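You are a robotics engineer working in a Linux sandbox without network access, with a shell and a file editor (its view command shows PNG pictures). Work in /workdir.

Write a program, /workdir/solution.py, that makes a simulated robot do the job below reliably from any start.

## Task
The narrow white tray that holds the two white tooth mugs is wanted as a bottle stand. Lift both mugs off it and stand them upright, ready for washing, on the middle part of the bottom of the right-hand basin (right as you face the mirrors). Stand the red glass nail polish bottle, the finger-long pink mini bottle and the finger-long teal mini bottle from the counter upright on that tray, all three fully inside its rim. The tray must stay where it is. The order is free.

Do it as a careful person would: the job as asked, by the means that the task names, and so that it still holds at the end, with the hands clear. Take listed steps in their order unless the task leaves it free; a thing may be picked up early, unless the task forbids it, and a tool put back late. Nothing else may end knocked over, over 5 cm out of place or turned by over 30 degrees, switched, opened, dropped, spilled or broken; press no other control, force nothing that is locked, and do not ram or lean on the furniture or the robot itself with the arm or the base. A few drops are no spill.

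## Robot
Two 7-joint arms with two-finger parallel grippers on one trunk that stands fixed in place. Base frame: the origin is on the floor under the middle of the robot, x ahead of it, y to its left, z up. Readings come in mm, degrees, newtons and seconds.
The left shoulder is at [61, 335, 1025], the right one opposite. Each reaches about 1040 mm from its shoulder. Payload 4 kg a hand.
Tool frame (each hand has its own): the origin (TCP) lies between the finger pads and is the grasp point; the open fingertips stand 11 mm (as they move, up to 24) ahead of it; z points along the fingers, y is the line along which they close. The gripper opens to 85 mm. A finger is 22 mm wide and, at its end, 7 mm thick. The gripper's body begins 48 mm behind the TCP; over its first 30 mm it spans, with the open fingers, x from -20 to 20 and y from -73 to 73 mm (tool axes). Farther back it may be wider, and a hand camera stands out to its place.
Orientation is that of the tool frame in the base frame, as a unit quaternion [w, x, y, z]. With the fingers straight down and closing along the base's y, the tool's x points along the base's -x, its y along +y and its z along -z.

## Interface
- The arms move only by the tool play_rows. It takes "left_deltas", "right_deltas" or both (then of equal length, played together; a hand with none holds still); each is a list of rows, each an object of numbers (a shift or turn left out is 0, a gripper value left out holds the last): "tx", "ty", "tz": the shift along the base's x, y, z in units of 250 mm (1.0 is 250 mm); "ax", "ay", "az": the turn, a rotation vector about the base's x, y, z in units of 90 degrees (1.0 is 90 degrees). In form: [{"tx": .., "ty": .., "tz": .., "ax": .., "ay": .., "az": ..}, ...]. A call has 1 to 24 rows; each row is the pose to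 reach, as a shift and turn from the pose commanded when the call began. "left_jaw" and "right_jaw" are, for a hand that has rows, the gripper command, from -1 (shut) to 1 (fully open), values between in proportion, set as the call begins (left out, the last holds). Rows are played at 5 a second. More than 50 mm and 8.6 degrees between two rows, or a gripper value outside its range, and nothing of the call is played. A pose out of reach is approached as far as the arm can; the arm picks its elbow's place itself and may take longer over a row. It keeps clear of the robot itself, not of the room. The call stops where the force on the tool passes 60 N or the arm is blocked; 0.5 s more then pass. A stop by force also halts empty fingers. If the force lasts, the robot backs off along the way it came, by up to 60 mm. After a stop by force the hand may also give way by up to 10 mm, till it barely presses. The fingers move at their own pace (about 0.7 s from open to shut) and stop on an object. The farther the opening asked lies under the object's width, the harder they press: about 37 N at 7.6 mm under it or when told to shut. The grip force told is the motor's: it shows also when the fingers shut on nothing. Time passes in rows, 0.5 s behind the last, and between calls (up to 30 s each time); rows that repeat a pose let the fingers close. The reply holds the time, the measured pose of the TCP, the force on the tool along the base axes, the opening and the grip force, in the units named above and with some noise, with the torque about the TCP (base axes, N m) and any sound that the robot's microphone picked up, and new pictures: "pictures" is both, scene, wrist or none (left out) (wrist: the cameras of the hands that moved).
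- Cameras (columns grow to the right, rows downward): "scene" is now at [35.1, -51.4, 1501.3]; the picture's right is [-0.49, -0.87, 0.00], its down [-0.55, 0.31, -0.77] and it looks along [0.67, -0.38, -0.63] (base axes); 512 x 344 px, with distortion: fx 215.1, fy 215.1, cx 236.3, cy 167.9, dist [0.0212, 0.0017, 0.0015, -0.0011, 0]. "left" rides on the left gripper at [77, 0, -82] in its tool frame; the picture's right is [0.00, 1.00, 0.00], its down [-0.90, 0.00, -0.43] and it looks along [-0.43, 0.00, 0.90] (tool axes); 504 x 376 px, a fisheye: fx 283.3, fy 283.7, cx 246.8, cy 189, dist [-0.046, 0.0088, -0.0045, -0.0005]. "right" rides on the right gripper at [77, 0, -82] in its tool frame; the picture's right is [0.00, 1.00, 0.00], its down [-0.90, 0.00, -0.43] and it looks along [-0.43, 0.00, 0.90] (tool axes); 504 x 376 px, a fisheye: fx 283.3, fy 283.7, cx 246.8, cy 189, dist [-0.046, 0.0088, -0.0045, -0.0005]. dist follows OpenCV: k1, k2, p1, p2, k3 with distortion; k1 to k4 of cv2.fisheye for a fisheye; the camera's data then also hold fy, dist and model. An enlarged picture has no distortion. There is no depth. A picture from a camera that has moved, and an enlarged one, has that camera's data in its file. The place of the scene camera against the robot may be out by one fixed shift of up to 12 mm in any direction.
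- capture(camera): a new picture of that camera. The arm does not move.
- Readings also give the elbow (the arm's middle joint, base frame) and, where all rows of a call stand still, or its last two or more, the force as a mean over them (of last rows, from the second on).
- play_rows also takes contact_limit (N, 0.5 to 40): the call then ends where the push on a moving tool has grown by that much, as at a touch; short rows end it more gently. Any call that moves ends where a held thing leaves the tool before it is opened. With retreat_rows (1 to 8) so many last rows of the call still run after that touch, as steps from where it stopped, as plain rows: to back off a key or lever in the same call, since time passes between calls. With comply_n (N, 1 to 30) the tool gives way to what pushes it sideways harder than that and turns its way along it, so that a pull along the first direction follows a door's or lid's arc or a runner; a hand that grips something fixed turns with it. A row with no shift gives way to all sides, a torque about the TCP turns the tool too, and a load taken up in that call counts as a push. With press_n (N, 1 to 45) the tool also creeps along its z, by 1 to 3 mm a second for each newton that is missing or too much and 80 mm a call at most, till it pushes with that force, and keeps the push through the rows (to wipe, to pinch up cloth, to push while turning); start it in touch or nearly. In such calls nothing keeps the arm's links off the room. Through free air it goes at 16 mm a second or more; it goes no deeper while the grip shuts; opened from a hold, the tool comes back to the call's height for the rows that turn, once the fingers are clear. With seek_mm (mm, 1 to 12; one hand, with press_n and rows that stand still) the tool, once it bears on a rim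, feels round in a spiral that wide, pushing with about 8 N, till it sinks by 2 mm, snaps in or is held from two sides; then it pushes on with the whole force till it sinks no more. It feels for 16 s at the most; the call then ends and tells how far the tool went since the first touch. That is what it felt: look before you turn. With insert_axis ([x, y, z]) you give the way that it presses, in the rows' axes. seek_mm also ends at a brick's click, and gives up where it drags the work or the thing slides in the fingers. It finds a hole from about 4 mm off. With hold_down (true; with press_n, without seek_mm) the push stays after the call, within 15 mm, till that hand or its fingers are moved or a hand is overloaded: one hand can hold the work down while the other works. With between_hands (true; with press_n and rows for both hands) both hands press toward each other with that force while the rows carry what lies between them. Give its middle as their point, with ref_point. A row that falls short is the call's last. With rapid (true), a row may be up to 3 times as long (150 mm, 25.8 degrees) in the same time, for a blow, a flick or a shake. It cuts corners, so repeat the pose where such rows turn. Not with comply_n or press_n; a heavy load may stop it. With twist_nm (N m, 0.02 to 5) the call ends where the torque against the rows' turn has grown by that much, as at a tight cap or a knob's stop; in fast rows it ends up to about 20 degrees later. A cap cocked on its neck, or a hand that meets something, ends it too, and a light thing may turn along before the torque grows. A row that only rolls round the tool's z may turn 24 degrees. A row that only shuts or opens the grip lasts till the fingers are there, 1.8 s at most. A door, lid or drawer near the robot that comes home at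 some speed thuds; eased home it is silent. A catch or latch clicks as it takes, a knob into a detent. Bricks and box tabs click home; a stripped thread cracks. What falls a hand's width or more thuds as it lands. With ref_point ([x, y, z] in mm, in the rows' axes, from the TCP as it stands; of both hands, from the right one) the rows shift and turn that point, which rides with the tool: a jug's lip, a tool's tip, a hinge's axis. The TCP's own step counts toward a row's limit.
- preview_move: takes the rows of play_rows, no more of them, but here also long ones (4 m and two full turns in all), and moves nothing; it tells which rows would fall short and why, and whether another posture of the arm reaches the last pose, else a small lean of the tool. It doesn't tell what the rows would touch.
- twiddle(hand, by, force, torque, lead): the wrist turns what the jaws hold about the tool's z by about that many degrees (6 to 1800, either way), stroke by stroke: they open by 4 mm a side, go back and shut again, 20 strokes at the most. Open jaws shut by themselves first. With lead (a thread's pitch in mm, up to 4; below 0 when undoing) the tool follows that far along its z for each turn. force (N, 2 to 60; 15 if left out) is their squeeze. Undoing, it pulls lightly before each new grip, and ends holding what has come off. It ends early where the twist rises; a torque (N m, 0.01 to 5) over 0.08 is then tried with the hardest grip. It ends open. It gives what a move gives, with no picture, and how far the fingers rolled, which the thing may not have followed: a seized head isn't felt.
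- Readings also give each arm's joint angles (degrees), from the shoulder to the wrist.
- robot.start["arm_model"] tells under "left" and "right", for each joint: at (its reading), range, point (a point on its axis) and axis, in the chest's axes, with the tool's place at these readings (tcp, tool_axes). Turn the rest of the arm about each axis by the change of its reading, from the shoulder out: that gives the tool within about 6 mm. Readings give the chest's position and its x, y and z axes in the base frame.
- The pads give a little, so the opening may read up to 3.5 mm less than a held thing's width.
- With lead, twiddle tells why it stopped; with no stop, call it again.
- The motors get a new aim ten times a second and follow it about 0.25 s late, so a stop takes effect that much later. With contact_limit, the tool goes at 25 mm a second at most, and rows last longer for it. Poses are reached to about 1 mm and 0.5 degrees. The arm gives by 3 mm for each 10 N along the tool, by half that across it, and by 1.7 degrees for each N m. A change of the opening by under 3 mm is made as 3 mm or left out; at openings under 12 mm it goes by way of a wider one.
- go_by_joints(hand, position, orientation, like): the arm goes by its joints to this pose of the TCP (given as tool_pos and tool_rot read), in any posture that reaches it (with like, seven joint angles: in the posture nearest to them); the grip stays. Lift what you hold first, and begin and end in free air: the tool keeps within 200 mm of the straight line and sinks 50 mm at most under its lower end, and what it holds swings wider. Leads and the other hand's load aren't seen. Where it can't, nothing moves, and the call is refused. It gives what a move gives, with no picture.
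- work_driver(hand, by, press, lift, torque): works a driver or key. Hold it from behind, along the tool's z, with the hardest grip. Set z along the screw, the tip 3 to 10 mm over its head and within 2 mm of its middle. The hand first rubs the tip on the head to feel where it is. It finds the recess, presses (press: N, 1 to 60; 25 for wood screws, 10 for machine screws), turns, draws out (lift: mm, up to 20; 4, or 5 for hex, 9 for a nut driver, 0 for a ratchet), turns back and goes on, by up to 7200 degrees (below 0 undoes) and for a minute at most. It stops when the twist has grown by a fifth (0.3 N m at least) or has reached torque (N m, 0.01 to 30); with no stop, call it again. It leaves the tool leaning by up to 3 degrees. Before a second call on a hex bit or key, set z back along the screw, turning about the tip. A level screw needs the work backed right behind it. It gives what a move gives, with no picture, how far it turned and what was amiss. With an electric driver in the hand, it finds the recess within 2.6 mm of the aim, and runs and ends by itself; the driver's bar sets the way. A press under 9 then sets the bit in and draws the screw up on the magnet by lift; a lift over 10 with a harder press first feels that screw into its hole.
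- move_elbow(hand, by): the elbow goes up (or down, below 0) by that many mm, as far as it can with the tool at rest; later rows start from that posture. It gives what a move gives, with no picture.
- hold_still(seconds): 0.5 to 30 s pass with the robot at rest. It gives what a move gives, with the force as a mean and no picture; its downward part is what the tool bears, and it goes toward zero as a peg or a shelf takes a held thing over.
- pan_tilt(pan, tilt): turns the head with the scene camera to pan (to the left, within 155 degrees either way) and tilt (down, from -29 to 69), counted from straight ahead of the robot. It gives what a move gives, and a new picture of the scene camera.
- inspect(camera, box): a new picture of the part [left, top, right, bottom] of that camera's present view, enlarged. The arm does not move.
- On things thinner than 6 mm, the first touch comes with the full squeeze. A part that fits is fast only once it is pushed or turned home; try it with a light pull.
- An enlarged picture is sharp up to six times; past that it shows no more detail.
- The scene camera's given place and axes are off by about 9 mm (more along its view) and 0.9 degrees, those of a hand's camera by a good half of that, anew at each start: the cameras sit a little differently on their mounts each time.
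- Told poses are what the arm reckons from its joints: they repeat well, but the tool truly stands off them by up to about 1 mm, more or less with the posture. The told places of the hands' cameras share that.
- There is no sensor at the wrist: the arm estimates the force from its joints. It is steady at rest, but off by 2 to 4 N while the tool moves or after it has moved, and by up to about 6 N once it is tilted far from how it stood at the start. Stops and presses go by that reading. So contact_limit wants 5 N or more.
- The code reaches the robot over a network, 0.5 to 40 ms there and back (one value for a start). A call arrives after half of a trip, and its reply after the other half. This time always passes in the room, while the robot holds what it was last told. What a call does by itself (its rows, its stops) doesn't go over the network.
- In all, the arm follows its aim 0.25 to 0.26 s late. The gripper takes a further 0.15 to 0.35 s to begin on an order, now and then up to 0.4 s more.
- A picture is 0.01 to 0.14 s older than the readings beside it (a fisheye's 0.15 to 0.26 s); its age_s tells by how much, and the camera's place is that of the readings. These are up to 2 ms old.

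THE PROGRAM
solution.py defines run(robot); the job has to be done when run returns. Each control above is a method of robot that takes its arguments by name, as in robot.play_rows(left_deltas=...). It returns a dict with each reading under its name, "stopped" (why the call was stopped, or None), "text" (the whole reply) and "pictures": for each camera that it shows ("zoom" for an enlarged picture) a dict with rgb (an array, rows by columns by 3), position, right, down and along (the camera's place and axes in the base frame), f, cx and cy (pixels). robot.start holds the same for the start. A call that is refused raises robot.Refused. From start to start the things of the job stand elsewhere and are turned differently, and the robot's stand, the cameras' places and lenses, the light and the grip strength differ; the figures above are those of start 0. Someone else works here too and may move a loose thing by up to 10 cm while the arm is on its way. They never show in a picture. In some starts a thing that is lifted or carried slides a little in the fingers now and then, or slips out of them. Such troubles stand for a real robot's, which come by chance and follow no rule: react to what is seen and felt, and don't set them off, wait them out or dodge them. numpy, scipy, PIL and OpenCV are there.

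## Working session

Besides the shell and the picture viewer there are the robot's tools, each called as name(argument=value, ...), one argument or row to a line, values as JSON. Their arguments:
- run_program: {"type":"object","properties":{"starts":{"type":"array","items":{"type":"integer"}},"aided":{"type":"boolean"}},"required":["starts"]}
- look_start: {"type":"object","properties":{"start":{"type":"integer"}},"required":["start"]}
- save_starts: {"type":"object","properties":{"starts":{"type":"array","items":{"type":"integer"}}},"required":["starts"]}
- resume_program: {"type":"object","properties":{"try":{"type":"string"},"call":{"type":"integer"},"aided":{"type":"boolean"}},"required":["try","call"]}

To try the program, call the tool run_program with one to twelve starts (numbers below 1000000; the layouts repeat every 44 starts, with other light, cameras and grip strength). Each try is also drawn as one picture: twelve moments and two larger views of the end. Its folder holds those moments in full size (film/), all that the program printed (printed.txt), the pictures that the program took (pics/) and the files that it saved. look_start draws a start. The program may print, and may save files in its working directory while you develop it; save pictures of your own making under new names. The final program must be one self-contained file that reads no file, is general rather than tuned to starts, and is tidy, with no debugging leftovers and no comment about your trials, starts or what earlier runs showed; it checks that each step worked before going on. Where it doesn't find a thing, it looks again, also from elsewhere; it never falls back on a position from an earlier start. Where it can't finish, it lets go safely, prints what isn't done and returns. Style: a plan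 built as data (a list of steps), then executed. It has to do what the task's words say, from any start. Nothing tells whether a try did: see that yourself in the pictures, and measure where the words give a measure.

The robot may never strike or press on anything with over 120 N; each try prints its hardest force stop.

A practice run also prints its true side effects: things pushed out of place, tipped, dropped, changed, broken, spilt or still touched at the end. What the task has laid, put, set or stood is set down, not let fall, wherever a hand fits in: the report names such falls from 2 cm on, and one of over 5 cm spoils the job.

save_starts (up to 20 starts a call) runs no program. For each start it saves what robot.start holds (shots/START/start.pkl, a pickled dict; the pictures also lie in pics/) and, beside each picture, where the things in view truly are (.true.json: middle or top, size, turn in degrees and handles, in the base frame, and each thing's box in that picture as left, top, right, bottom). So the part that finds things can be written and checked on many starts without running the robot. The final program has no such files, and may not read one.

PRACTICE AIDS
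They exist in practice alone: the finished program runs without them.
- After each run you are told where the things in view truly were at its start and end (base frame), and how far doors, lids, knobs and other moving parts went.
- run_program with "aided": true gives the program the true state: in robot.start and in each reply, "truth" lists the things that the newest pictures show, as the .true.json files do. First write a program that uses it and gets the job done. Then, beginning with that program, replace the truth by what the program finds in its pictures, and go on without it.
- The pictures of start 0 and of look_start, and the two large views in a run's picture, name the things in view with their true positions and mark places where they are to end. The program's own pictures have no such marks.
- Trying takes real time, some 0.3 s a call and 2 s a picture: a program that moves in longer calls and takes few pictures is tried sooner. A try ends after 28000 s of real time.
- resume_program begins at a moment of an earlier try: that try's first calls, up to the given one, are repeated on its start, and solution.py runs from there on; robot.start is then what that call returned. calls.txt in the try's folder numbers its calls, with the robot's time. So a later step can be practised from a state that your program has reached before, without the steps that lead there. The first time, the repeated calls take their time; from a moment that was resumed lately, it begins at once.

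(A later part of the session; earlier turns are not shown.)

```bash
cd /workdir && cat src/e_space.py src/f_joints.py
```

```text
# ---------------------------------------------------------------- room to move in

FURNITURE_BOXES = (
    ((COUNTER_FRONT_U, -1200, 0), (400, 1200, COUNTER_Z)),
    ((WALL_U, -1200, 0), (400, 1200, 2500)),
    ((-1500, -1300, 0), (400, -1100, 2500)),
    ((-1500, 1020, 0), (400, 1200, 2500)),
    ((BASIN_FRONT_U, OTHER_BASIN_V - BASIN_HALF_V, 0), (400, 1200, LEDGE_Z)),
    ((100, OTHER_BASIN_V - 160, 0), (400, 1200, 1100)),
    ((-105, BASIN_HALF_V, 0), (400, 1200, 860)),           # a rag between the basins
    ((COUNTER_FRONT_U, -1200, 0), (400, -635, 905)),       # a hair dryer and other clutter
    ((170, -1200, 0), (400, -680, 1100)),
)
FURNITURE_RODS = (
    ((170, -5, 1006), (105, -5, 1002), 12),                # the tap's spout and lever
    ((105, -5, 1002), (80, -5, 980), 12),
    ((175, -5, 1052), (132, -5, 1048), 12),
    ((200, -100, 935), (235, -335, 935), 14),              # a squeegee on the ledge
    ((220, -215, 940), (283, -225, 1105), 16),
    ((248, -596, 825), (248, -660, 825), 25),              # the dryer's plug
)
HOLLOW_PROFILES = (                                        # outward direction, then (distance, z) from foot to rim
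    ((-1, 0), ((0, BOTTOM_Z), (72, BOTTOM_Z), (92, 860), (100, LEDGE_Z))),
    ((1, 0), ((100, BOTTOM_Z), (122, 860), (LEDGE_FRONT_U, LEDGE_Z))),
    *(((0, side), ((160, BOTTOM_Z), (211, 857), (278, LEDGE_Z))) for side in (-1, 1)),
)
TOWEL_HOOK = np.array([270.0, 268.0, 1490.0])
TOWEL_HEM = np.array([[280, 160, 1113], [225, 173, 997], [193, 198, 1019], [167, 243, 1055], [192, 298, 1055],
                      [278, 311, 985], [281, 370, 1105]], float)
TOWEL_WAIST = np.array([[278, 198, 1240], [225, 193, 1240], [195, 211, 1240], [167, 236, 1240], [155, 301, 1240],
                        [241, 325, 1240], [282, 342, 1240]], float)


def to_box(points, low, high):
    outside = np.maximum(np.float32(low) - points, points - np.float32(high))
    return np.sqrt(np.square(np.maximum(outside, 0)).sum(-1)) + np.minimum(outside.max(-1), 0)


def to_rod(points, start, end, radius):
    offset, along = points - np.float32(start), np.float32(end) - np.float32(start)
    offset = offset - np.clip(offset @ along / (along @ along), 0, 1)[..., None] * along
    return np.sqrt(np.square(offset).sum(-1)) - radius


def to_cylinder(points, low, high, radius, bore=-np.inf):
    from_axis = np.hypot(points[..., 0], points[..., 1])
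    radial = np.maximum(from_axis - radius, bore - from_axis)
    axial = np.maximum(low - points[..., 2], points[..., 2] - high)
    return np.hypot(np.maximum(radial, 0), np.maximum(axial, 0)) + np.minimum(np.maximum(radial, axial), 0)


def hollow_walls():
    """The planes that bound the basin's hollow, as inward normals and offsets."""
    normals, offsets = [], []
    for outward, profile in HOLLOW_PROFILES:
        for (near, low), (far, high) in zip(profile, profile[1:]):
            normals.append(unit(np.r_[np.multiply(outward, low - high), far - near]))
            offsets.append(normals[-1] @ np.r_[np.multiply(outward, near), low])
    return np.float32(normals), np.float32(offsets)


def to_furniture(points):
    normals, offsets = hollow_walls()
    block = to_box(points, (BASIN_FRONT_U + 5, 5 - BASIN_HALF_V, 0), (BASIN_BACK_U, BASIN_HALF_V - 5, LEDGE_Z - 5)) - 5
    parts = [np.maximum(block, (points @ normals.T - offsets).min(-1)),
             to_cylinder(points - np.float32(PLUG), -20, 21, PLUG_RADIUS + 2),
             to_cylinder(points - np.float32(TAP), -10, 143, 25)]
    parts += [to_box(points, *box) for box in FURNITURE_BOXES] + [to_rod(points, *rod) for rod in FURNITURE_RODS]
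    for v in MIRROR_VS:
        beside = np.hypot(points[..., 1] - v, np.maximum(MIRROR_ROUND_Z - points[..., 2], 0)) - MIRROR_RADIUS
        parts.append(np.maximum(beside, MIRROR_U - points[..., 0]))
    return np.min(parts, 0)


@functools.cache
def towel_sheet():
    """Points all over the towel that hangs between the mirrors."""
    hem, waist = (np.concatenate([np.linspace(a, b, 16) for a, b in zip(ring, ring[1:])])
                  for ring in (TOWEL_HEM, TOWEL_WAIST))
    return np.concatenate([np.linspace(hem, waist, 24), np.linspace(waist, TOWEL_HOOK, 12)]).reshape(-1, 3)


class DistanceField:
    """A distance function, tabulated inside a box."""

    def __init__(self, exact, low, high, step):
        self.exact, self.low, self.step = exact, np.float32(low), step
        axes = [np.arange(a, b, step) for a, b in zip(low, high)]
        self.table = np.stack([exact(np.float32(grid([u], *axes[1:]))) for u in axes[0]]).reshape([len(a) for a in axes])

    def __call__(self, points):
        cells = (points - self.low) / self.step
        values = map_coordinates(self.table, np.moveaxis(cells, -1, 0), order=1, cval=np.nan)
        beyond = np.isnan(values)
        if beyond.any():
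            values[beyond] = self.exact(points[beyond])
        return values


@functools.cache
def furniture_field():
    return DistanceField(to_furniture, (-500, -800, 790), (310, 560, 1460), 7.0)


@functools.cache
def towel_field():
    sheet = cKDTree(towel_sheet())
    near = DistanceField(lambda points: np.minimum(sheet.query(points, distance_upper_bound=100)[0], 100),
                         (50, 60, 890), (310, 470, 1560), 7.0)
    near.exact = lambda points: 100.0
    return near


def finger_tip(width):
    """How far the fingertips stand ahead of the grasp point."""
    return np.sqrt(57.5 ** 2 - (width / 2 - 5.5) ** 2) - 33


def finger_balls(width):
    """Balls (x, y, z, radius; tool frame) that fill both fingers at this opening."""
    half, tip = width / 2, finger_tip(width)
    balls = [(x, half + 3.5, tip - back, 3.5) for x in (-7.5, 0, 7.5) for back in (3.5, 11, 19)]
    balls += [(x, half + 6.5, tip - back, 6.5) for x in (-4.5, 4.5) for back in (22, 32)]
    balls += [(x, half + 8, tip - 44.5, 7) for x in (-12, 0, 12)]
    balls += [(x, y, z, 9) for x in (-5, 5) for y, z in np.linspace((half + 25.7, tip - 51), (30 + 0.4 * width, -85), 3)]
    balls += [(x, half / 2 + 10, tip / 2 - 60, 7) for x in (-12, 12)]
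    return np.float32(balls + [(x, -y, z, radius) for x, y, z, radius in balls])


def finger_blocks(width):
    """The corners of blocks (tool frame) that cover what the hand's own camera sees of it."""
    half, tip = width / 2, finger_tip(width)
    blocks = [grid([-11, 11], [half, half + 7], [tip, tip - 38]),
              grid([-7, 7], [half + 6, half + 14], [tip - 10, tip - 50]),
              np.r_[grid([-20, 20], [half + 1, half + 15], [tip - 38, tip - 48]), grid([-20, 20], [5, 20], [-85])],
              np.r_[grid([-14, 14], [half + 8, half + 34], [tip - 44, tip - 54]), grid([-14, 14], [25, 40 + 0.4 * width], [-88])],
              grid([-20, 20], [0, 28], [-48, -85])]
    return blocks + [block * [1, -1, 1] for block in blocks]


BODY_BALLS = np.float32(
    [(x, y, -62, 14) for x in (-6, 6) for y in (-16, 16)]
    + [(0, y, -100, 34) for y in (-10, 10)] + [(0, 0, z, 42) for z in (-130, -160)]
    + [(0, 0, z, 48) for z in (-195, -230, -270, -309)]
    + [(-42, y, z, 14) for y in (-10, 10) for z in (-74, -95)]
    + [(x, y, z, 15) for x in (70, 86) for y in (-12, 12) for z in (-77, -92)] + [(50, 0, -105, 20)]
    + [(60, y, -165, 24) for y in (-25, 0, 25)])


def hand_balls(*widths):
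    return np.concatenate([finger_balls(width) for width in widths] + [BODY_BALLS])


def thing_balls(shape, pose):
    """Balls that line a thing's surface."""
    balls = []
    for low, high, radius in shape.solids:
        size = min(radius, 8.0)
        for height in np.linspace(low + size, high - size, max(2, round((high - low) / 18))):
            ring = circle(UP * height, radius - size, max(1, round((radius - size) / 2)))[0]
            balls.append(np.c_[pose.apply(ring), np.full(len(ring), size)])
    return np.float32(np.concatenate(balls))


def carried(balls, places, turns):
    """The balls' middles under each of many poses."""
    return balls[:, :3] @ np.swapaxes(np.float32(turns), -1, -2) + np.float32(places)[..., None, :]


def to_thing(points, shape, pose):
    local = (points - np.float32(pose.place)) @ np.float32(pose.turn)
    return np.min([to_cylinder(local, *solid, shape.bore) for solid in shape.solids], 0)


@dataclass
class Scene:
    """What is known of the loose things."""
    things: dict = field(default_factory=dict)
    tray: Pose = None
    failures: list = field(default_factory=list)           # tool poses at which something went wrong
    slack: float = 0.0                                     # how much farther off the furniture is taken to be

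    def moved(self, name, pose=None):
        """A copy with that thing at another pose, or taken away."""
        things = {other: place for other, place in self.things.items() if other != name}
        return replace(self, things=things if pose is None else {**things, name: pose})

    def gaps(self, points, radii):
        """For each hard thing, the least gap between it and each set of balls."""
        gaps = [furniture_field()(points) + self.slack]
        gaps += [to_thing(points, SHAPES[name], pose) for name, pose in self.things.items()]
        if self.tray is not None:
            local = (points - np.float32(self.tray.place)) @ np.float32(self.tray.turn)
            corner = np.array([TRAY_HALF_LENGTH, TRAY_HALF_WIDTH, TRAY_RIM_Z - TRAY_FLOOR_Z])
            gaps[0] = np.minimum(gaps[0], to_box(local, -corner, corner))
        return np.array([(gap - radii).min(-1) for gap in gaps])

    def risk(self, balls, places, turns):
        """What it costs to have these balls at each pose: little in free air, more in the towel, most near hard things."""
        points = carried(balls, places, turns)
        gaps, cloth = self.gaps(points, balls[:, 3]), (towel_field()(points) - balls[:, 3]).min(-1)
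        hard = np.where(gaps > 1.0, 14 * np.exp(-np.maximum(gaps, 0) / 6), np.inf)
        return hard.sum(0) + np.square(np.maximum(15 - cloth, 0) / 14)


# ---------------------------------------------------------------- postures and routes

UPPER_ARM, FOREARM, WRIST_TO_TOOL = 420.8, 314.4, 309.4
JOINT_LOW = np.array([-175, -126, -175, 2, -175, -117, -175])
JOINT_HIGH = np.array([175, 126, 175, 145, 175, 117, 175])
JOINT_SIGNS = {"left": np.array([-1, 1, 1, 1, 1, 1, 1]), "right": np.array([1, 1, -1, 1, -1, 1, -1])}
JOINT_WEIGHTS = np.array([1, 1, 1, 1, 0.6, 0.6, 0.4]) / 70
TOOL_FLIP = np.diag([-1.0, -1.0, 1.0])
ELBOW_SWINGS = np.arange(-20.0, 81.0, 10.0)                # outward from straight up, about the line to the wrist


def azimuth(vectors):
    return np.degrees(np.arctan2(vectors[..., 1], vectors[..., 0]))


def polar(vectors):
    return np.degrees(np.arccos(np.clip(vectors[..., 2], -1, 1)))


class Linkage:
    """One arm's geometry, with shoulder and wrist taken as ball joints."""

    def __init__(self, side, chest):
        self.side, self.outward, self.chest = side, 1 if side == "left" else -1, chest
        self.mount = chest @ flat_pose(60, 330 * self.outward)

    def postures(self, places, turns, swings=ELBOW_SWINGS):
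        """Joint angles and their strain for each tool pose, bend of the wrist and swing of the elbow."""
        turns = self.mount.turn.T @ turns
        wrist = (places - self.mount.place) @ self.mount.turn - WRIST_TO_TOOL * turns[..., 2]
        span, axis = np.linalg.norm(wrist, axis=-1, keepdims=True), unit(wrist)
        along = np.minimum((UPPER_ARM ** 2 - FOREARM ** 2 + span ** 2) / (2 * span), UPPER_ARM - 0.01)
        up = unit(UP - axis[:, 2:] * axis) * np.sqrt(UPPER_ARM ** 2 - along ** 2)
        swing = np.radians(swings)[:, None]
        elbow = (along * axis)[:, None] + np.cos(swing) * up[:, None] + np.sin(swing) * self.outward * np.cross(up, axis)[:, None]
        q1, q2 = azimuth(elbow), polar(elbow / UPPER_ARM)
        upper = about_z(q1) @ about_y(q2)
        forearm = np.einsum("...ji,...j->...i", upper, unit(wrist[:, None] - elbow))
        q3, q4 = azimuth(forearm), polar(forearm)
        rest = np.swapaxes(upper @ about_z(q3) @ about_y(q4), -1, -2) @ (turns @ TOOL_FLIP)[:, None]
        sets = [(q1, q2, q3, q4, azimuth(bend * rest[..., 2]), bend * polar(rest[..., 2]),
                 azimuth(bend * rest[..., 2, :] * [-1, 1, 1])) for bend in (1, -1)]
        angles = np.stack([np.stack(each, -1) for each in sets], 1) * JOINT_SIGNS[self.side]
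        margin = np.minimum(angles - JOINT_LOW, JOINT_HIGH - angles)
        strain = (3 * np.square(ramp(margin, 22, 0)).sum(-1) + 3 * np.square(ramp(angles[..., 3], 35, 10))
                  + 2 * np.square(ramp(np.abs(angles[..., [1, 5]]), 20, 0)).sum(-1)
                  + np.square((swings - 30) / 70))
        trunk = self.trunk_gap(self.mount.apply(elbow), self.mount.apply(wrist)[:, None])[:, None]
        return angles, np.where((margin.min(-1) > 4) & (angles[..., 3] > 17) & (trunk > 0), strain, np.inf)

    def frames(self, angles):
        """Elbow, wrist, tool place and tool turn for each set of joint angles."""
        q = np.moveaxis(angles * JOINT_SIGNS[self.side], -1, 0)
        turn = self.mount.turn @ about_z(q[0]) @ about_y(q[1])
        elbow = self.mount.place + UPPER_ARM * turn[..., 2]
        turn = turn @ about_z(q[2]) @ about_y(q[3])
        wrist = elbow + FOREARM * turn[..., 2]
        turn = turn @ about_z(q[4]) @ about_y(q[5]) @ about_z(q[6]) @ TOOL_FLIP
        return elbow, wrist, wrist + WRIST_TO_TOOL * turn[..., 2], turn

    def trunk_gap(self, *points):
        ends = self.chest.apply([[0, 0, -400], [30, 0, 480]])
        return functools.reduce(np.minimum, [to_rod(some, *ends, 160) for some in points])

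    def links(self, angles):
        """The arm as rods."""
        joints = [self.mount.place, *(part[0] for part in self.frames(np.array([angles]))[:3])]
        return list(zip(joints, joints[1:], (55, 55, 85)))


@dataclass
class Stop:
    """A tool pose with a posture that reaches it."""
    pose: Pose
    angles: np.ndarray
    strain: float = 0.0


def over_the_edge(places):
    """How near a carried thing is to being over the floor, from 0 to 2."""
    return 2 * ramp(places[..., 0], -30, -120)


def joint_distance(some, others):
    return np.linalg.norm((some - others) * np.float32(JOINT_WEIGHTS), axis=-1)


def stops_at(linkage, poses, swings=ELBOW_SWINGS, most_strain=6.0):
    places, turns = np.array([pose.place for pose in poses]), np.array([pose.turn for pose in poses])
    angles, strain = linkage.postures(places, turns, swings)
    return [Stop(poses[at[0]], angles[at], strain[at]) for at in zip(*np.nonzero(strain < most_strain))]


class Router:
    """Finds a chain of moves by the joints through free air."""

    def __init__(self, linkage, scene, balls, other_links, load=None):
        self.linkage, self.scene, self.balls, self.other_links, self.load = linkage, scene, balls, other_links, load

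    def gaps(self, elbows, wrists, places, turns):
        points = carried(self.balls, places, turns)
        arm = np.float32(np.swapaxes(np.linspace(elbows, wrists, 6), 0, 1))
        points, radii = np.concatenate([points, arm], 1), np.r_[self.balls[:, 3], [55] * 6]
        others = np.min([to_rod(points, *link) for link in self.other_links] + [towel_field()(points)], 0)
        return np.minimum(self.scene.gaps(points, radii).min(0), (others - radii).min(-1))

    def efforts(self, starts, ends):
        """The joints' way, and a surcharge for straightening a loaded wrist and bending it the other way."""
        return joint_distance(starts, ends) + 4 * (self.load is not None) * (starts[..., 5] * ends[..., 5] < 0)

    def leg_costs(self, start, ends):
        """What the legs from one set of joint angles to many cost; infinite where the tool would swing too wide."""
        elbows, wrists, places, turns = self.linkage.frames(np.linspace(start, ends, 7))
        offsets, along = places - places[0], unit(places[-1] - places[0])
        ahead = np.clip((offsets * along).sum(-1), 0, np.linalg.norm(offsets[-1], axis=-1))
        stray = np.linalg.norm(offsets - ahead[..., None] * along, axis=-1).max(0)
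        sink = places[[0, -1], :, 2].min(0) - places[..., 2].min(0)
        fine = (stray < 150) & (sink < 30) & (self.linkage.trunk_gap(elbows, wrists, places).min(0) > -20)
        costs = self.efforts(start, ends) + stray / 100
        if self.load is not None:
            lean = polar(turns @ self.load.turn[:, 2])
            lean = lean.max(0) - lean[[0, -1]].max(0)
            fine &= stray < 100
            costs += lean / 20 + over_the_edge(places).mean(0)
            costs += 2 * ramp(places[..., 2], 1040, 1240).mean(0)
        return np.where(fine, costs, np.inf)

    def is_free(self, start, end):
        """Whether a leg keeps well clear of everything; near its ends it need only be as clear as they are."""
        parts = np.linspace(0, 1, int(np.clip(np.abs(end.angles - start.angles).max() / 3, 6, 45)))[:, None]
        elbows, wrists, places, turns = self.linkage.frames(start.angles + parts * (end.angles - start.angles))
        places = places + (1 - parts) * (start.pose.place - places[0])
        gaps = self.gaps(elbows, wrists, places, turns)
        gone = np.r_[0, np.cumsum(np.linalg.norm(np.diff(places, axis=0), axis=1))]
        return (gaps >= np.minimum(28, np.minimum(gaps[0] + 0.1 * gone, gaps[-1] + 0.1 * (gone[-1] - gone)) - 1)).all()

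    def hubs(self, start, goal):
        """Stops in open air: near the ends of the route, between them and along the front of the basin."""
        first, last = start.pose, goal.pose
        poses = [pose.shifted(by) for pose in (first, last) for by in ([0, 0, 90], [-90, 0, 30], [-90, 0, 120])]
        for part, u, z in itertools.product((0.25, 0.5, 0.75), (-20, 50), (1030, 1090)):
            between = first.toward(last, part)
            poses.append(Pose(np.array([u, between.place[1], z]), between.turn))
        turns = [about_z(spin) @ pose.turn for pose in (first, last) for spin in (-90, -45, 0, 45, 90)]
        if self.load is None:
            turns += [tool_turn(heading, 0) for heading in (0, 90, 180, 270)]
        places = grid([-150, -20], [-450, -300, -150, 0, 150], [1050, 1150])
        poses += [Pose(place, turn) for place in places for turn in turns]
        stops = stops_at(self.linkage, poses, np.array([-20.0, 0.0, 30.0, 60.0]))
        return self.in_the_open(stops + (self.wrist_turns(start.angles, goal.angles) if self.load is None else []))

    def wrist_turns(self, start, goal):
        """Stops scattered round the joints' direct way, by which an empty hand can change its wrist's posture."""
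        angles = np.linspace(start, goal, 500) + np.random.default_rng(0).normal(0, [15, 15, 15, 20, 20, 20, 10], (500, 7))
        places, turns = self.linkage.frames(angles)[2:]
        fine = (((angles > JOINT_LOW + 10) & (angles < JOINT_HIGH - 10)).all(1) & (np.abs(angles[:, [1, 5]]) > 12).all(1)
                & (places[:, 0] > -450) & (places[:, 2] > 1000) & (places[:, 2] < 1400))
        return [Stop(Pose(places[i], turns[i]), angles[i], 4.0) for i in np.flatnonzero(fine)]

    def in_the_open(self, stops):
        if not stops:
            return []
        gaps = self.gaps(*self.linkage.frames(np.array([stop.angles for stop in stops])))
        return [stop for stop, gap in zip(stops, gaps) if gap > 32]

    def route(self, start, goals):
        """The stops on the cheapest way to any of the goals, or None."""
        nodes = [start] + goals + self.hubs(start, goals[0])
        angles, ends = np.array([node.angles for node in nodes]), slice(1, 1 + len(goals))
        entry = np.array([node.strain * (1.0 if i <= len(goals) else 0.2) for i, node in enumerate(nodes)]) + 0.7
        ahead = 1.6 * (self.efforts(angles[:, None], angles[ends]) + entry[ends]).min(1)
        ahead[ends] = 0
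        queue, before = [(0.0, 0.0, 0, 0)], {}
        for _ in range(4000):
            if not queue or len(before) > 250:
                break
            _, cost, node, parent = heapq.heappop(queue)
            if node in before or (node and not self.is_free(nodes[parent], nodes[node])):
                continue
            before[node] = parent
            if 1 <= node <= len(goals):
                chain = [node]
                while before[chain[0]]:
                    chain.insert(0, before[chain[0]])
                return [nodes[i] for i in chain]
            costs = cost + self.leg_costs(angles[node], angles) + entry
            for i in np.flatnonzero(np.isfinite(costs)):
                heapq.heappush(queue, (costs[i] + ahead[i], costs[i], i, node))
        return None
```

```bash
cd /workdir && cat src/g_visit.py src/h_plan.py
```

```text
# ---------------------------------------------------------------- how to take and leave a thing

FULL_OPENING = 85.0
HEADINGS = np.arange(-180.0, 180.0, 10.0)
GRIP_TILTS = (0, 15, -15, 30, -30, 38, -38, 46, -46, 54, -54, 62)
OUT = np.array([-1.0, 0.0, 0.0])
LIFT = 22.0


def upright(pose):
    return pose.turn[2, 2] > 0.97


@dataclass
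class Grip:
    """A way to hold a thing: its pose in the tool frame, and the opening when shut on it."""
    held: Pose
    width: float
    play: float
    surcharge: float = 0.0

    def opening(self, taking):
        """How wide the fingers stand when they come or go."""
        return self.width + self.play * (1.0 if taking else 0.7)


def loaded_balls(shape, grip):
    """The hand with its load; the load counts as a little slimmer, since it may start out close to something."""
    return np.r_[hand_balls(grip.width), thing_balls(shape, grip.held) - np.float32([0, 0, 0, 3])]


def pinch_risk(grip, places, turns):
    """What it costs that the shutting pads may catch the towel, at each tool pose."""
    sides = np.outer([-0.5, 0.5], [grip.width, grip.opening(taking=True)]).ravel()
    swept = np.float32(grid([-11, 0, 11], sides, finger_tip(grip.width) - np.array([0, 12, 24, 36])))
    return 30 * ramp(towel_field()(carried(swept, places, turns)).min(-1), 20, 4)


def rim_grip(tilt, side):
    """One finger inside a mug and one outside, with the pads along its slightly slanting wall."""
    depth, lean = 24.0, np.radians(tilt)
    span = 11 * (np.cos(lean) + 1 / np.cos(lean)) + depth * abs(np.tan(lean))
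    inner = np.sqrt(MUG.bore ** 2 - span ** 2 / 4)
    width, turn = MUG.radius - inner, from_vector([-2.5 * side, 0, 0]) @ tool_turn(0, tilt)
    tip = np.array([np.sign(tilt) * (span / 2 - 11 * np.cos(lean)), side * (inner + width / 2 - 0.8), MUG.height - depth])
    return Grip(Pose(tip - finger_tip(width) * turn[:, 2], turn).inverse(), width, 17.0, 4.0)


def low_grip(tilt):
    """The fingertips low on a mug's sides."""
    turn = tool_turn(0, tilt)
    return Grip(Pose(30 * UP - 12 * turn[:, 2], turn).inverse(), MUG.grip_width - 1, MUG.play, 2.0)


def cap_grip(shape, tilt):
    """The fingertips on a bottle's cap, reaching only a little past its axis."""
    width, turn, lean, past = 2 * shape.solids[1][2], tool_turn(0, tilt), np.radians(abs(tilt)), 8.0
    tip = np.array([np.sign(tilt) * (past - 11 * np.cos(lean)), 0,
                    shape.height - 14 + past * np.tan(lean) - 11 * np.sin(lean)])
    return Grip(Pose(tip - finger_tip(width) * turn[:, 2], turn).inverse(), width, 11.0, 9.0)


def grips_for(shape, pose):
    """The grips to choose from; a thin thing that lies is held by the fingertips."""
    if not upright(pose):
        height, width = min(shape.solids[0][1] - 7, 46), 2 * shape.lying_height
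        return [Grip(Pose(UP * height + np.sign(tilt) * OUT * depth, tool_turn(0, tilt)).inverse(), width, 22.0, depth / 6)
                for tilt in (40, -40, 50, -50, 60, -60, 75, -75, 90, -90, 110, -110) for depth in (0, 8, 12, 15)]
    grips = [Grip(Pose(UP * shape.grip_height, tool_turn(0, tilt)).inverse(), shape.grip_width, shape.play)
             for tilt in GRIP_TILTS]
    if shape is MUG:
        grips += [low_grip(tilt) for tilt in (38, -38, 46, -46, 54, 62)]
        return grips + [rim_grip(tilt, side) for tilt in (18, -18, 27, -27, 36, -36) for side in (-1, 1)]
    return grips + [cap_grip(shape, tilt) for tilt in (8, -8, 20, -20, 32, -32, 44, -44)]


def empty_ways(tool):
    """Paths (shifts from the grasp) by which open fingers may leave a thing."""
    back = -tool.turn[:, 2]
    firsts = [65 * unit(back + lean) for lean in (0, 2 * back * [1, 1, 0], 1.2 * UP)]
    return [np.array([first, first + then]) for first in firsts for then in (first, 90 * OUT + 20 * UP, 80 * UP)]


def loaded_ways(tool):
    """Paths by which a held thing may leave its place; all begin straight up."""
    back = -tool.turn[:, 2]
    slants = [unit(back + 2 * back * [1, 1, 0]), back, unit(OUT + back * [1, 1, 0]) + 0.3 * UP]
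    slants += [about_z(aside) @ OUT + 0.4 * UP for aside in (-12, 12)]
    ways = [(LIFT * UP, 125 * slant) for slant in slants]
    ways += [(60 * UP, 70 * UP), (60 * UP, 90 * back), (95 * UP, 90 * OUT + 10 * UP)]
    return [np.array([first, first + then]) for first, then in ways]


def along_ways(ways, start):
    return np.array([np.r_[np.linspace(start, first, 4), np.linspace(first, last, 8)[1:]] for first, last in ways])


@dataclass
class Visit:
    """The tool's pose at a thing's place, with the paths and postures for coming and going."""
    cost: float
    side: str
    grip: Grip
    tool: Pose
    empty_way: np.ndarray
    loaded_way: np.ndarray
    entries: list
    exit: Stop


class Site:
    """All the ways in which a hand may take a thing from one pose, or leave it there.

    Its tables run over hand, grip, heading and the wrist's bend. Their costs start out as hopeful guesses and
    are worked out one by one, as far as needed.
    """

    def __init__(self, linkages, scene, name, pose, grips, taking):
        self.linkages, self.scene, self.shape = linkages, scene.moved(name), SHAPES[name]
        self.pose, self.grips, self.taking, self.visits = pose, grips, taking, {}
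        spins, tools = pose.turn @ about_z(HEADINGS), [grip.held.inverse() for grip in grips]
        self.places = np.array([pose.place + spins @ tool.place for tool in tools])
        self.turns = np.array([spins @ tool.turn for tool in tools])
        risk = np.array([self.scene.risk(hand_balls(grip.width, grip.opening(taking)), places, turns)
                         + grip.surcharge / 2 + (pinch_risk(grip, places, turns) if taking else 0)
                         for grip, places, turns in zip(grips, self.places, self.turns)])
        risk += np.square(polar(-self.turns[..., 2]) / 70)
        for tool in scene.failures:
            if np.linalg.norm(tool.place - pose.place) < 100:
                risk += 8 * ramp((self.turns * tool.turn).sum((2, 3)), 2.7, 2.95)
        wrists = self.places - WRIST_TO_TOOL * self.turns[..., 2]
        spans = np.array([np.linalg.norm(wrists - linkage.mount.place, axis=-1) for linkage in linkages])
        self.bounds = np.where(spans < UPPER_ARM + FOREARM - 4, risk, np.inf)
        self.known = np.zeros(self.bounds.shape + (2,), bool)

    def tables(self):
        costs, postures = np.full(self.known.shape, np.inf, np.float32), np.zeros(self.known.shape + (7,), np.float32)
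        for hand, linkage in enumerate(self.linkages):
            some = self.bounds[hand] < 60
            if some.any():
                angles, strain = linkage.postures(self.places[some], self.turns[some], ELBOW_SWINGS[1::2])
                costs[hand, some] = self.bounds[hand, some][:, None] + strain.min(2)
                postures[hand, some] = np.take_along_axis(angles, strain.argmin(2)[..., None, None], 2)[:, :, 0]
        return costs, postures

    def hopes(self):
        """The table of costs; the more have been worked out, the less is hoped of the rest."""
        tried = len(self.visits)
        return self.tables[0] + np.float32(np.where(self.known, 0, 0.8 + 0.12 * tried if tried < 150 else np.inf))

    def way_costs(self, tool, shifts, balls):
        places = tool.place + shifts
        risk = self.scene.risk(balls, places, tool.turn)
        room = self.scene.gaps(carried(balls, places[:, -1], tool.turn), balls[:, 3]).min(0)
        return np.where(room > 12, 0.5 * risk.mean(1) + 0.3 * risk.max(1) + 2 * risk[:, -1], np.inf)

    def way_postures(self, linkage, tool, shifts, bend):
        """For each way and posture, the joint angles at its end and the strain along it."""
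        places = tool.place + np.concatenate([0 * shifts[:, :1], shifts[:, [3, 7, 10]]], 1)
        angles, strain = linkage.postures(places.reshape(-1, 3), np.broadcast_to(tool.turn, (4 * len(places), 3, 3)))
        angles, strain = angles[:, bend].reshape(len(places), 4, -1, 7), strain[:, bend].reshape(len(places), 4, -1)
        return angles[:, -1], strain.max(1) + np.square(np.abs(np.diff(angles, axis=1)).max((1, 3)) / 35)

    def work_out(self, hand, index, heading, bend):
        tool, grip = Pose(self.places[index, heading], self.turns[index, heading]), self.grips[index]
        ways = empty_ways(tool), loaded_ways(tool)
        shifts = along_ways(ways[0], -16 * tool.turn[:, 2]), along_ways(ways[1], LIFT * UP)
        balls = hand_balls(grip.opening(self.taking)), loaded_balls(self.shape, grip)
        costs = [self.way_costs(tool, *each) for each in zip(shifts, balls)]
        points = carried(balls[0], tool.place + shifts[0], tool.turn)
        gaps = (to_thing(points, self.shape, self.pose) - balls[0][:, 3]).min(-1)
        costs[0] += np.where(gaps.min(1) > 2, ramp(gaps[:, -1], 35, 10), np.inf) + 0.02 * np.arange(len(gaps))
        costs[1] += over_the_edge(self.pose.place + shifts[1][:, -1])
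        angles, strains = zip(*(self.way_postures(self.linkages[hand], tool, each, bend) for each in shifts))
        totals = [cost[:, None] + 0.5 * strain for cost, strain in zip(costs, strains)]
        total = totals[0].min(0) + totals[1].min(0)
        best = total.argmin()
        picks = [each[:, best].argmin() for each in totals]
        strain = np.maximum(strains[0][picks[0]], strains[1][picks[1]])
        ends = [[Stop(tool.shifted(ways[i][pick][-1]), posture, load) for posture, load in zip(angles[i][pick], strain)]
                for i, pick in enumerate(picks)]
        coming, going = ends if self.taking else ends[::-1]
        cost = self.bounds[hand, index, heading] + total[best] if strain[best] < 12 else np.inf
        return Visit(cost, self.linkages[hand].side, grip, tool, ways[0][picks[0]], ways[1][picks[1]],
                     [stop for stop in coming if stop.strain < strain[best] + 2], going[best])

    def visit(self, choice):
        if choice not in self.visits:
            self.visits[choice] = self.work_out(*choice)
            self.tables[0][choice], self.known[choice] = self.visits[choice].cost, True
        return self.visits[choice]

    def options(self, extra=0.0):
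        """Its visits, the cheapest first."""
        extra = np.zeros(self.known.shape) + extra
        while np.isfinite((totals := self.hopes() + extra).min()):
            choice = np.unravel_index(totals.argmin(), totals.shape)
            if self.known[choice]:
                extra[choice] = np.inf
                yield self.visits[choice]
            self.visit(choice)

    def options_from(self, angles):
        """The same for one arm with one grip that comes from these joint angles."""
        postures, axis = self.tables[1], self.grips[0].held.turn[:, 2]
        halfway = self.linkages[0].frames((postures + angles) / 2)[3] @ axis
        return self.options(joint_distance(postures, angles) + np.maximum(polar(halfway) - 15, 0) / 8
                            + 12 * (postures[..., 5] * angles[5] < 0))

    def least_bound(self):
        return self.bounds.min()

    def least_cost(self):
        return next((visit.cost for visit in self.options()), np.inf)


def carrying_costs(source, target):
    """For each pair of visits, the joints' way from one to the other and how far the thing leans halfway."""
    starts, ends = np.broadcast_arrays(source.tables[1][:, :, :, None], target.tables[1][:, :, None])
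    costs = np.full(starts.shape[:-1], np.inf, np.float32)
    axes, lean = np.array([grip.held.turn[:, 2] for grip in source.grips]), polar(source.pose.turn[:, 2])
    for hand, linkage in enumerate(source.linkages):
        some = np.isfinite(source.tables[0][hand, :, :, None] + target.tables[0][hand, :, None])
        start, end = starts[hand][some], ends[hand][some]
        halfway = np.einsum("nij,nj->ni", linkage.frames((start + end) / 2)[3], axes[some.nonzero()[0]])
        costs[hand][some] = joint_distance(start, end) + np.maximum(polar(halfway) - lean - 15, 0) / 8
    return costs


def transfers(source, target, limit=np.inf):
    """Costs under limit and pairs of visits with one hand, one grip and one bend of the wrist; the cheapest first."""
    if source.least_bound() + target.least_bound() >= limit:
        return
    way = carrying_costs(source, target)
    while (totals := source.hopes()[:, :, :, None] + target.hopes()[:, :, None] + way).min() < limit:
        choice = hand, index, first, last, bend = np.unravel_index(totals.argmin(), totals.shape)
        take, leave = (hand, index, first, bend), (hand, index, last, bend)
        if source.known[take] and target.known[leave]:
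            way[choice] = np.inf
            yield float(totals[choice]), source.visit(take), target.visit(leave)
        if np.isfinite(target.visit(leave).cost):
            source.visit(take)


# ---------------------------------------------------------------- the plan

GOAL_HALF_U, GOAL_HALF_V = 75.0, 150.0                     # the flat middle part of the basin's bottom
MUG_SPOTS = [flat_pose(u, v, z=BOTTOM_Z) for u, v in ((30, -108), (-26, -45), (15, 105), (-20, -108), (-26, 45))]
RELAY_SPOTS = ([flat_pose(u, v, z=BOTTOM_Z) for u, v in ((-10, 65), (15, 115), (-15, 20), (-10, -65))]
               + [flat_pose(u, v, z=COUNTER_Z) for u, v in ((0, -430), (50, -520))])
LYING_SPOTS = ([flat_pose(u, v, 180, COUNTER_Z) for u, v in ((40, -440), (70, -530))]      # x: where its top points
               + [flat_pose(0, 90, 120, BOTTOM_Z), flat_pose(0, -90, -120, BOTTOM_Z)])
SLOT_PATTERNS = [tuple(zip((-1, 0, 1), across))
                 for across in ((0, 0, 0), (-1, 0, 1), (1, 0, -1), (1, -1, 1), (-1, 1, -1))]
RIM_CLEARANCE = 11.0
RELAY_SURCHARGE = 8.0


@dataclass
class Step:
    """One thing to do. A spot on the tray is given in the tray's frame, any other in the basin's."""
    action: str
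    name: str = None
    spot: Pose = None
    on_tray: bool = False

    def target(self, scene):
        return scene.tray @ self.spot if self.on_tray else self.spot


def tray_margin(tray, point):
    """How far a point lies inside the tray's rim."""
    straight = np.array([TRAY_HALF_LENGTH, TRAY_HALF_WIDTH]) - TRAY_CORNER
    beyond = np.abs(tray.inverse().apply(point)[..., :2]) - straight
    return TRAY_CORNER - TRAY_WALL - np.linalg.norm(np.maximum(beyond, 0), axis=-1) - np.minimum(beyond.max(-1), 0)


def slot_pose(shape, slot):
    """Where a bottle stands in the tray's frame; slots count from -1 to 1 along and across it."""
    reach = np.array([TRAY_HALF_LENGTH, TRAY_HALF_WIDTH]) - TRAY_WALL - RIM_CLEARANCE - shape.radius
    return flat_pose(*reach * slot)


def in_place(scene, name):
    pose, radius = scene.things.get(name), SHAPES[name].radius
    if pose is None or not upright(pose):
        return False
    if name in MUGS:
        return bool((np.abs(pose.place[:2]) + 0.7 * radius < [GOAL_HALF_U, GOAL_HALF_V]).all())
    return scene.tray is not None and tray_margin(scene.tray, pose.place) > radius


def is_free(scene, name, spot, gap=6.0):
    balls = thing_balls(SHAPES[name], spot)
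    return all((to_thing(balls[:, :3], SHAPES[other], pose) - balls[:, 3]).min() > gap
               for other, pose in scene.moved(name).things.items())


def ways_to_bring(linkages, scene, name, spot, limit=np.inf):
    """The ways to bring a thing to a spot with one hand, as costs and pairs of visits; the cheapest first."""
    if is_free(scene, name, spot):
        pose = scene.things[name]
        grips = grips_for(SHAPES[name], pose)
        source, target = (Site(linkages, scene, name, at, grips, at is pose) for at in (pose, spot))
        yield from transfers(source, target, limit)


def bringing_cost(*arguments):
    return next((cost for cost, _, _ in ways_to_bring(*arguments)), np.inf)


def carry_steps(linkages, scene, name, goals):
    """The cost and steps of the best way to any of the goals: directly, or by a stop for a new grip."""
    best = (np.inf, [])
    for rank, goal in enumerate(goals):
        if best[0] > 12 * rank:
            cost = bringing_cost(linkages, scene, name, goal.target(scene)) + 12 * rank
            best = min(best, (cost, [goal]), key=lambda option: option[0])
    for goal, stop in itertools.product(goals[:2], RELAY_SPOTS):
        if best[0] > RELAY_SURCHARGE + 8 and np.linalg.norm(stop.place - scene.things[name].place) > 30:
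            cost = RELAY_SURCHARGE + bringing_cost(linkages, scene, name, stop, best[0] - RELAY_SURCHARGE)
            if cost < best[0]:
                cost += bringing_cost(linkages, scene.moved(name, stop), name, goal.target(scene), best[0] - cost)
                best = min(best, (cost, [Step("leave", name, stop), goal]), key=lambda option: option[0])
    return best[0], [step for leave in best[1] for step in (replace(leave, action="take"), leave)]


def steps_for(linkages, scene, name, goals):
    """The same, but a thing that lies may first be laid down where it is easier to stand up."""
    best, shape, pose = carry_steps(linkages, scene, name, goals), SHAPES[name], scene.things[name]
    for spot in LYING_SPOTS:
        stop = axis_pose(spot.apply([-shape.height / 2, 0, shape.lying_height]), spot.turn[:, 0])
        if not upright(pose) and not best[1] and np.isfinite(cost := bringing_cost(linkages, scene, name, stop)):
            more, steps = carry_steps(linkages, scene.moved(name, stop), name, goals)
            if steps:
                best = (RELAY_SURCHARGE + cost + more, [Step("take", name, stop), Step("leave", name, stop)] + steps)
    return best


def standing_cost(shape, spot):
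    """What speaks against a place on the tray: the towel's hem, and too little ledge under it."""
    balls = thing_balls(shape, spot)
    cloth = (towel_field()(balls[:, :3]) - balls[:, 3]).min()
    support = min(spot.place[0] - LEDGE_FRONT_U, BASIN_HALF_V - abs(spot.place[1]))
    return 14 * ramp(cloth, 12, -6) + 4 * ramp(support, 25, 5)


def tray_goals(linkages, scene, names):
    """A slot on the tray for each of these bottles, in the order in which to fill them."""
    others = functools.reduce(Scene.moved, names, scene)
    sites = {}

    def cost(option, measure):
        filled, total = others, 0.0
        for count, (name, slot) in enumerate(option):
            shape, spot = SHAPES[name], scene.tray @ slot_pose(SHAPES[name], slot)
            key = (shape.height, slot, frozenset((SHAPES[other].height, at) for other, at in option[:count]))
            if key not in sites:
                site = Site(linkages, filled, name, spot, grips_for(shape, spot), False)
                sites[key] = (site, standing_cost(shape, spot) if is_free(filled, name, spot) else np.inf)
            total += sites[key][1] + measure(sites[key][0])
            filled = filled.moved(name, spot)
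        return total

    options = [tuple(zip(order, slots)) for order in itertools.permutations(names)
               for pattern in SLOT_PATTERNS for slots in itertools.permutations(pattern, len(names))]
    best = (np.inf, ())
    for bound, option in sorted((cost(option, Site.least_bound), option) for option in options):
        if bound + 1.5 * len(names) >= best[0]:
            break
        best = min(best, (cost(option, Site.least_cost), option))
    return [Step("leave", name, slot_pose(SHAPES[name], slot), True) for name, slot in best[1]]


def room_making_steps(linkages, scene, bottles):
    """Steps that take a bottle off the tray again, so that it and these others can be set there in a better order."""
    for name in BOTTLES:
        if in_place(scene, name) and tray_goals(linkages, scene, bottles + [name]):
            if steps := carry_steps(linkages, scene, name, [Step("leave", name, spot) for spot in RELAY_SPOTS])[1]:
                return steps
    return []


def make_plan(linkages, scene):
    """The steps that are still to do, as far as they can be done from here."""
    steps = []
    while mugs := [name for name in MUGS if name in scene.things and not in_place(scene, name)]:
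        options = [steps_for(linkages, scene, name, [Step("leave", name, spot) for spot in MUG_SPOTS
                                                     if is_free(scene, name, spot)]) for name in mugs]
        more = min(options, key=lambda option: option[0])[1]
        if not more:
            return steps
        steps += more
        scene = scene.moved(more[-1].name, more[-1].spot)
    bottles = [name for name in BOTTLES if name in scene.things and not in_place(scene, name)]
    if bottles and scene.tray is not None:
        goals = tray_goals(linkages, scene, bottles)
        if not goals and (more := room_making_steps(linkages, scene, bottles)):
            return steps + more + make_plan(linkages, scene.moved(more[-1].name, more[-1].spot))
        for goal in goals:
            if more := steps_for(linkages, scene, goal.name, [goal])[1]:
                steps += [Step("look_at_tray")] + more
                scene = scene.moved(goal.name, goal.target(scene))
    return steps
```

```bash
cd /workdir && cat src/i_hand.py
```

```text
# ---------------------------------------------------------------- the hands

class Trouble(Exception):
    """A step has not worked out."""


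class NoWay(Trouble):
    """A move could not be made, and nothing has moved."""


class Snagged(Trouble):
    """Something has been gripped along with the load."""


class Rig:
    """The robot, its newest readings, and the basin's frame as seen from its base."""

    def __init__(self, robot):
        self.robot, self.readings, self.room = robot, dict(robot.start), flat_pose(0, 0)

    def call(self, control, **arguments):
        try:
            reply = getattr(self.robot, control)(**arguments)
        except self.robot.Refused as refusal:
            raise NoWay(f"{control} was refused: {refusal}") from None
        self.readings.update(reply)
        return reply


class Imprint:
    """The long, clear edges that a thing showed the hand's camera when it was gripped, as points on it (tool frame)."""

    def __init__(self, view, shape, held, down):
        self.held, self.ways = held, np.array([unit(down * [1, 0, 1]), unit(np.cross(down, [0, 1, 0]))])
        _, chains, sizes, _ = cv2.connectedComponentsWithStats(np.uint8(np.linalg.norm(view.thin_edges, axis=2) > 0.6))
        rows, columns = np.nonzero((chains > 0) & (sizes[chains, cv2.CC_STAT_AREA] >= 25))
        rays = np.c_[(np.c_[columns, rows] - view.centre) / view.focal, np.ones(len(rows))] @ view.pose.turn.T
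        depths = np.arange(36.0, 200.0, 2.0)
        gaps = to_thing(view.pose.place + rays[:, None] * depths[:, None], shape, held)
        least = gaps.min(1)
        depth = depths[(gaps < np.maximum(least, 0)[:, None] + 0.5).argmax(1)]
        fingers = cv2.erode(view.free, np.ones((13, 13)))[rows, columns]
        on_it = np.flatnonzero(np.where(fingers > 1000, least < 2.5, (least < 0.3) & (depth < fingers - 10)))
        on_it = on_it[::1 + len(on_it) // 400]
        across = np.arctan2(*view.thin_edges[rows, columns][on_it].T[::-1]) / 2
        self.points = view.pose.place + rays[on_it] * depth[on_it, None]
        self.tangents = np.c_[-np.sin(across), np.cos(across), 0 * across] @ view.pose.turn.T

    def scores(self, view, slides, blur):
        """How well the picture fits each slide of (down, across, swivel) between the pads."""
        turns = np.swapaxes(about_y(slides[:, 2]), 1, 2)
        return view.match(self.points @ turns + (slides[:, :2] @ self.ways)[:, None], self.tangents @ turns, 1.0, blur)

    def follow(self, view):
        """The thing's pose in a later picture, or None if that doesn't show it well enough."""
        if len(self.points) < 30:
            return None

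        def score(slides, blur):
            return self.scores(view, slides, blur) - 0.02 * np.sqrt(1 + np.square(slides / [4, 1, 2.5]).sum(1))

        guesses = grid(np.arange(-3, 28, 1.5), np.arange(-6, 6.1, 1.5), np.arange(-18, 19, 2))
        fits = [polish_guess(score, start, [1, 1, 1.5], (4.0, 2.5, 2.0), 80)
                for start in peaks(guesses, in_chunks(score, guesses, 4.0), [4, 4, 6], 4)]
        slide, quality = max(fits, key=lambda fit: fit[1])
        if quality < 0.2:
            return None
        if quality < score(np.zeros((1, 3)), 2.0)[0] + 0.05:
            return self.held
        return Pose(slide[:2] @ self.ways, about_y(slide[2])) @ self.held


@dataclass
class Load:
    """What a hand holds, and where it came from."""
    name: str
    grip: Grip
    origin: Pose
    imprint: Imprint = None

    @property
    def shape(self):
        return SHAPES[self.name]


class Hand:
    """One arm with its gripper and camera. All poses are in the basin's frame."""

    def __init__(self, rig, side):
        self.rig, self.side, self.load, self.parked = rig, side, None, False
        self.way_out = []                                  # poses that lead back into free air
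        self.wide_picture = rig.readings["pictures"][side]
        self.camera = self.told_camera = self.base_pose.inverse() @ View.told_pose(self.wide_picture)

    def reading(self, name):
        return np.array(self.rig.readings[f"{self.side}_{name}"], float)

    @property
    def base_pose(self):
        return Pose(self.reading("tool_pos"), Rotation.from_quat(np.roll(self.reading("tool_rot"), -1)).as_matrix())

    @property
    def pose(self):
        return self.rig.room.inverse() @ self.base_pose

    @property
    def angles(self):
        return self.reading("joint angles")

    @property
    def width(self):
        return float(self.reading("gripper_width"))

    @property
    def force(self):
        return float(np.linalg.norm(self.reading("ft_force")))

    @property
    def linkage(self):
        place, axes = (np.array(self.rig.readings[f"chest {name}"], float) for name in ("position", "axes"))
        return Linkage(self.side, self.rig.room.inverse() @ Pose(place, axes.T))

    # ---- moving

    def move(self, control, **arguments):
        """Make a call that moves, and see that the load is still there; returns why it was stopped, or None."""
        stopped = self.rig.call(control, **arguments)["stopped"]
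        if stopped and self.load:
            self.rig.call("hold_still", seconds=1.0)
        if self.load and self.width < 0.3 * self.load.grip.width:
            name, self.load = self.load.name, None
            raise Trouble(f"the {name} has slipped out of the fingers")
        return stopped

    def settle(self):
        self.move("hold_still", seconds=0.5)

    def play(self, shifts_and_turns, **options):
        rows = [dict(zip(("tx", "ty", "tz", "ax", "ay", "az"), np.r_[shift / 250, turn / 90].tolist()))
                for shift, turn in shifts_and_turns]
        return self.move("play_rows", **{f"{self.side}_deltas": rows}, **options)

    def glide(self, pose, stride=25.0, **options):
        """Go straight to a pose; returns what kept the hand from getting there, or None."""
        start, (distance, angle) = self.pose, self.pose.gap(pose)
        count = int(np.ceil(max(distance / stride, angle / 6, 1)))
        path = [self.rig.room @ start.toward(pose, (i + 1) / count) for i in range(count)]
        for first in range(0, count, 24):
            start = self.base_pose
            if stopped := self.play([(each.place - start.place, to_vector(each.turn @ start.turn.T))
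                                     for each in path[first:first + 24]], **options):
                return stopped
        short = self.base_pose.place - path[-1].place
        if np.linalg.norm(short) < 2.5:
            return None
        self.play([(np.clip(short, -25, 25), 0 * short)])  # ease off, so that the next rows count from here
        return f"it was held back by {np.linalg.norm(short):.0f} mm"

    def go(self, pose, **options):
        """As glide, but it has to get there."""
        hindrance = self.glide(pose, **options)
        distance, angle = self.pose.gap(pose)
        if distance > 4 or angle > 3:
            raise Trouble(f"the {self.side} hand fell short: {hindrance}")

    def set_opening(self, width):
        jaw = float(np.clip(2 * width / FULL_OPENING - 1, -1, 1))
        self.play([(0 * UP, 0 * UP)] * 4, **{f"{self.side}_jaw": jaw})

    def back_out(self):
        while self.way_out:
            self.glide(self.way_out[0])
            self.way_out.pop(0)

    def swing(self, stop, splits=2):
        """Go to a stop by the joints; if that is refused, in shorter legs and at last in a straight line."""
        target = self.rig.room @ stop.pose
        try:
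            stopped = self.move("go_by_joints", hand=self.side, position=target.place.tolist(),
                                orientation=np.roll(Rotation.from_matrix(target.turn).as_quat(), 1).tolist(),
                                like=stop.angles.tolist())
        except NoWay:
            if not splits:
                return self.go(stop.pose)
            angles = (self.angles + stop.angles) / 2
            for part in (Stop(Pose(*self.linkage.frames(angles)[2:]), angles), stop):
                self.swing(part, splits - 1)
            return None
        if stopped:
            raise Trouble(f"the {self.side} arm was stopped on its way: {stopped}")
        return None

    def travel(self, goals, scene, other):
        """Go through free air to the handiest of these stops."""
        self.back_out()
        balls = loaded_balls(self.load.shape, self.load.grip) if self.load else hand_balls(self.width)
        router = Router(self.linkage, scene, balls, other.linkage.links(other.angles), self.load and self.load.grip.held)
        route = router.route(Stop(self.pose, self.angles), goals) if goals else None
        if route is None:
            raise NoWay(f"there is no free way for the {self.side} arm")
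        self.parked = False
        for stop in route:
            pull = self.force
            if np.abs(stop.angles - self.angles).max() < 12 and self.pose.gap(stop.pose)[0] < 60:
                self.go(stop.pose)
            else:
                self.swing(stop)
            if self.load and self.force > max(12, pull + 3):
                raise Snagged(f"something holds the {self.load.name} back")

    # ---- looking

    def calibrate(self):
        """See how the camera sits. The brighter of two pictures, pixel by pixel, keeps the open fingers alone dark."""
        picture = self.rig.call("capture", camera=self.side)["pictures"][self.side]
        both = {**picture, "rgb": np.maximum(picture["rgb"], self.wide_picture["rgb"])}
        self.camera = self.told_camera @ camera_error(View(both, self.told_camera), self.width)

    def view(self, points=None, **options):
        """A picture, in the tool's frame, of all the camera sees or of the part that holds these points."""
        if points is None:
            picture = self.rig.call("capture", camera=self.side)["pictures"][self.side]
        else:
            wide = View(self.wide_picture, self.camera)
            pixels = wide.project(points)
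            low, high = np.clip(pixels.min(0), 0, wide.size - 60), np.clip(pixels.max(0), 60, wide.size)
            reply = self.rig.call("inspect", camera=self.side, box=np.r_[low, high].round().tolist())
            picture = reply["pictures"]["zoom"]
        view = View(picture, self.camera, **options)
        for block in finger_blocks(self.width):
            view.hide(block)
        return view

    def look(self, points=None):
        """The same in the basin's frame."""
        view = self.view(None if points is None else self.pose.inverse().apply(points))
        view.pose = self.pose @ view.pose
        return view

    def view_load(self):
        self.settle()
        held = self.load.imprint.held if self.load.imprint else self.load.grip.held
        return self.view(box_round(held, self.load.shape, 14), faintest=0.1)

    def take_up(self, name, grip):
        """Note what the fingers have shut on, and how it looks there."""
        self.load = Load(name, grip, self.pose @ grip.held)
        self.load.imprint = Imprint(self.view_load(), self.load.shape, grip.held, -self.pose.turn[2])

    def follow_load(self):
        """See how the load sits in the fingers by now; returns whether it has shifted much."""
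        before = self.load.grip.held
        held = self.load.imprint.follow(self.view_load()) or before
        self.load.grip = replace(self.load.grip, held=held)
        distance, angle = before.gap(held)
        return distance > 7 or angle > 6
```

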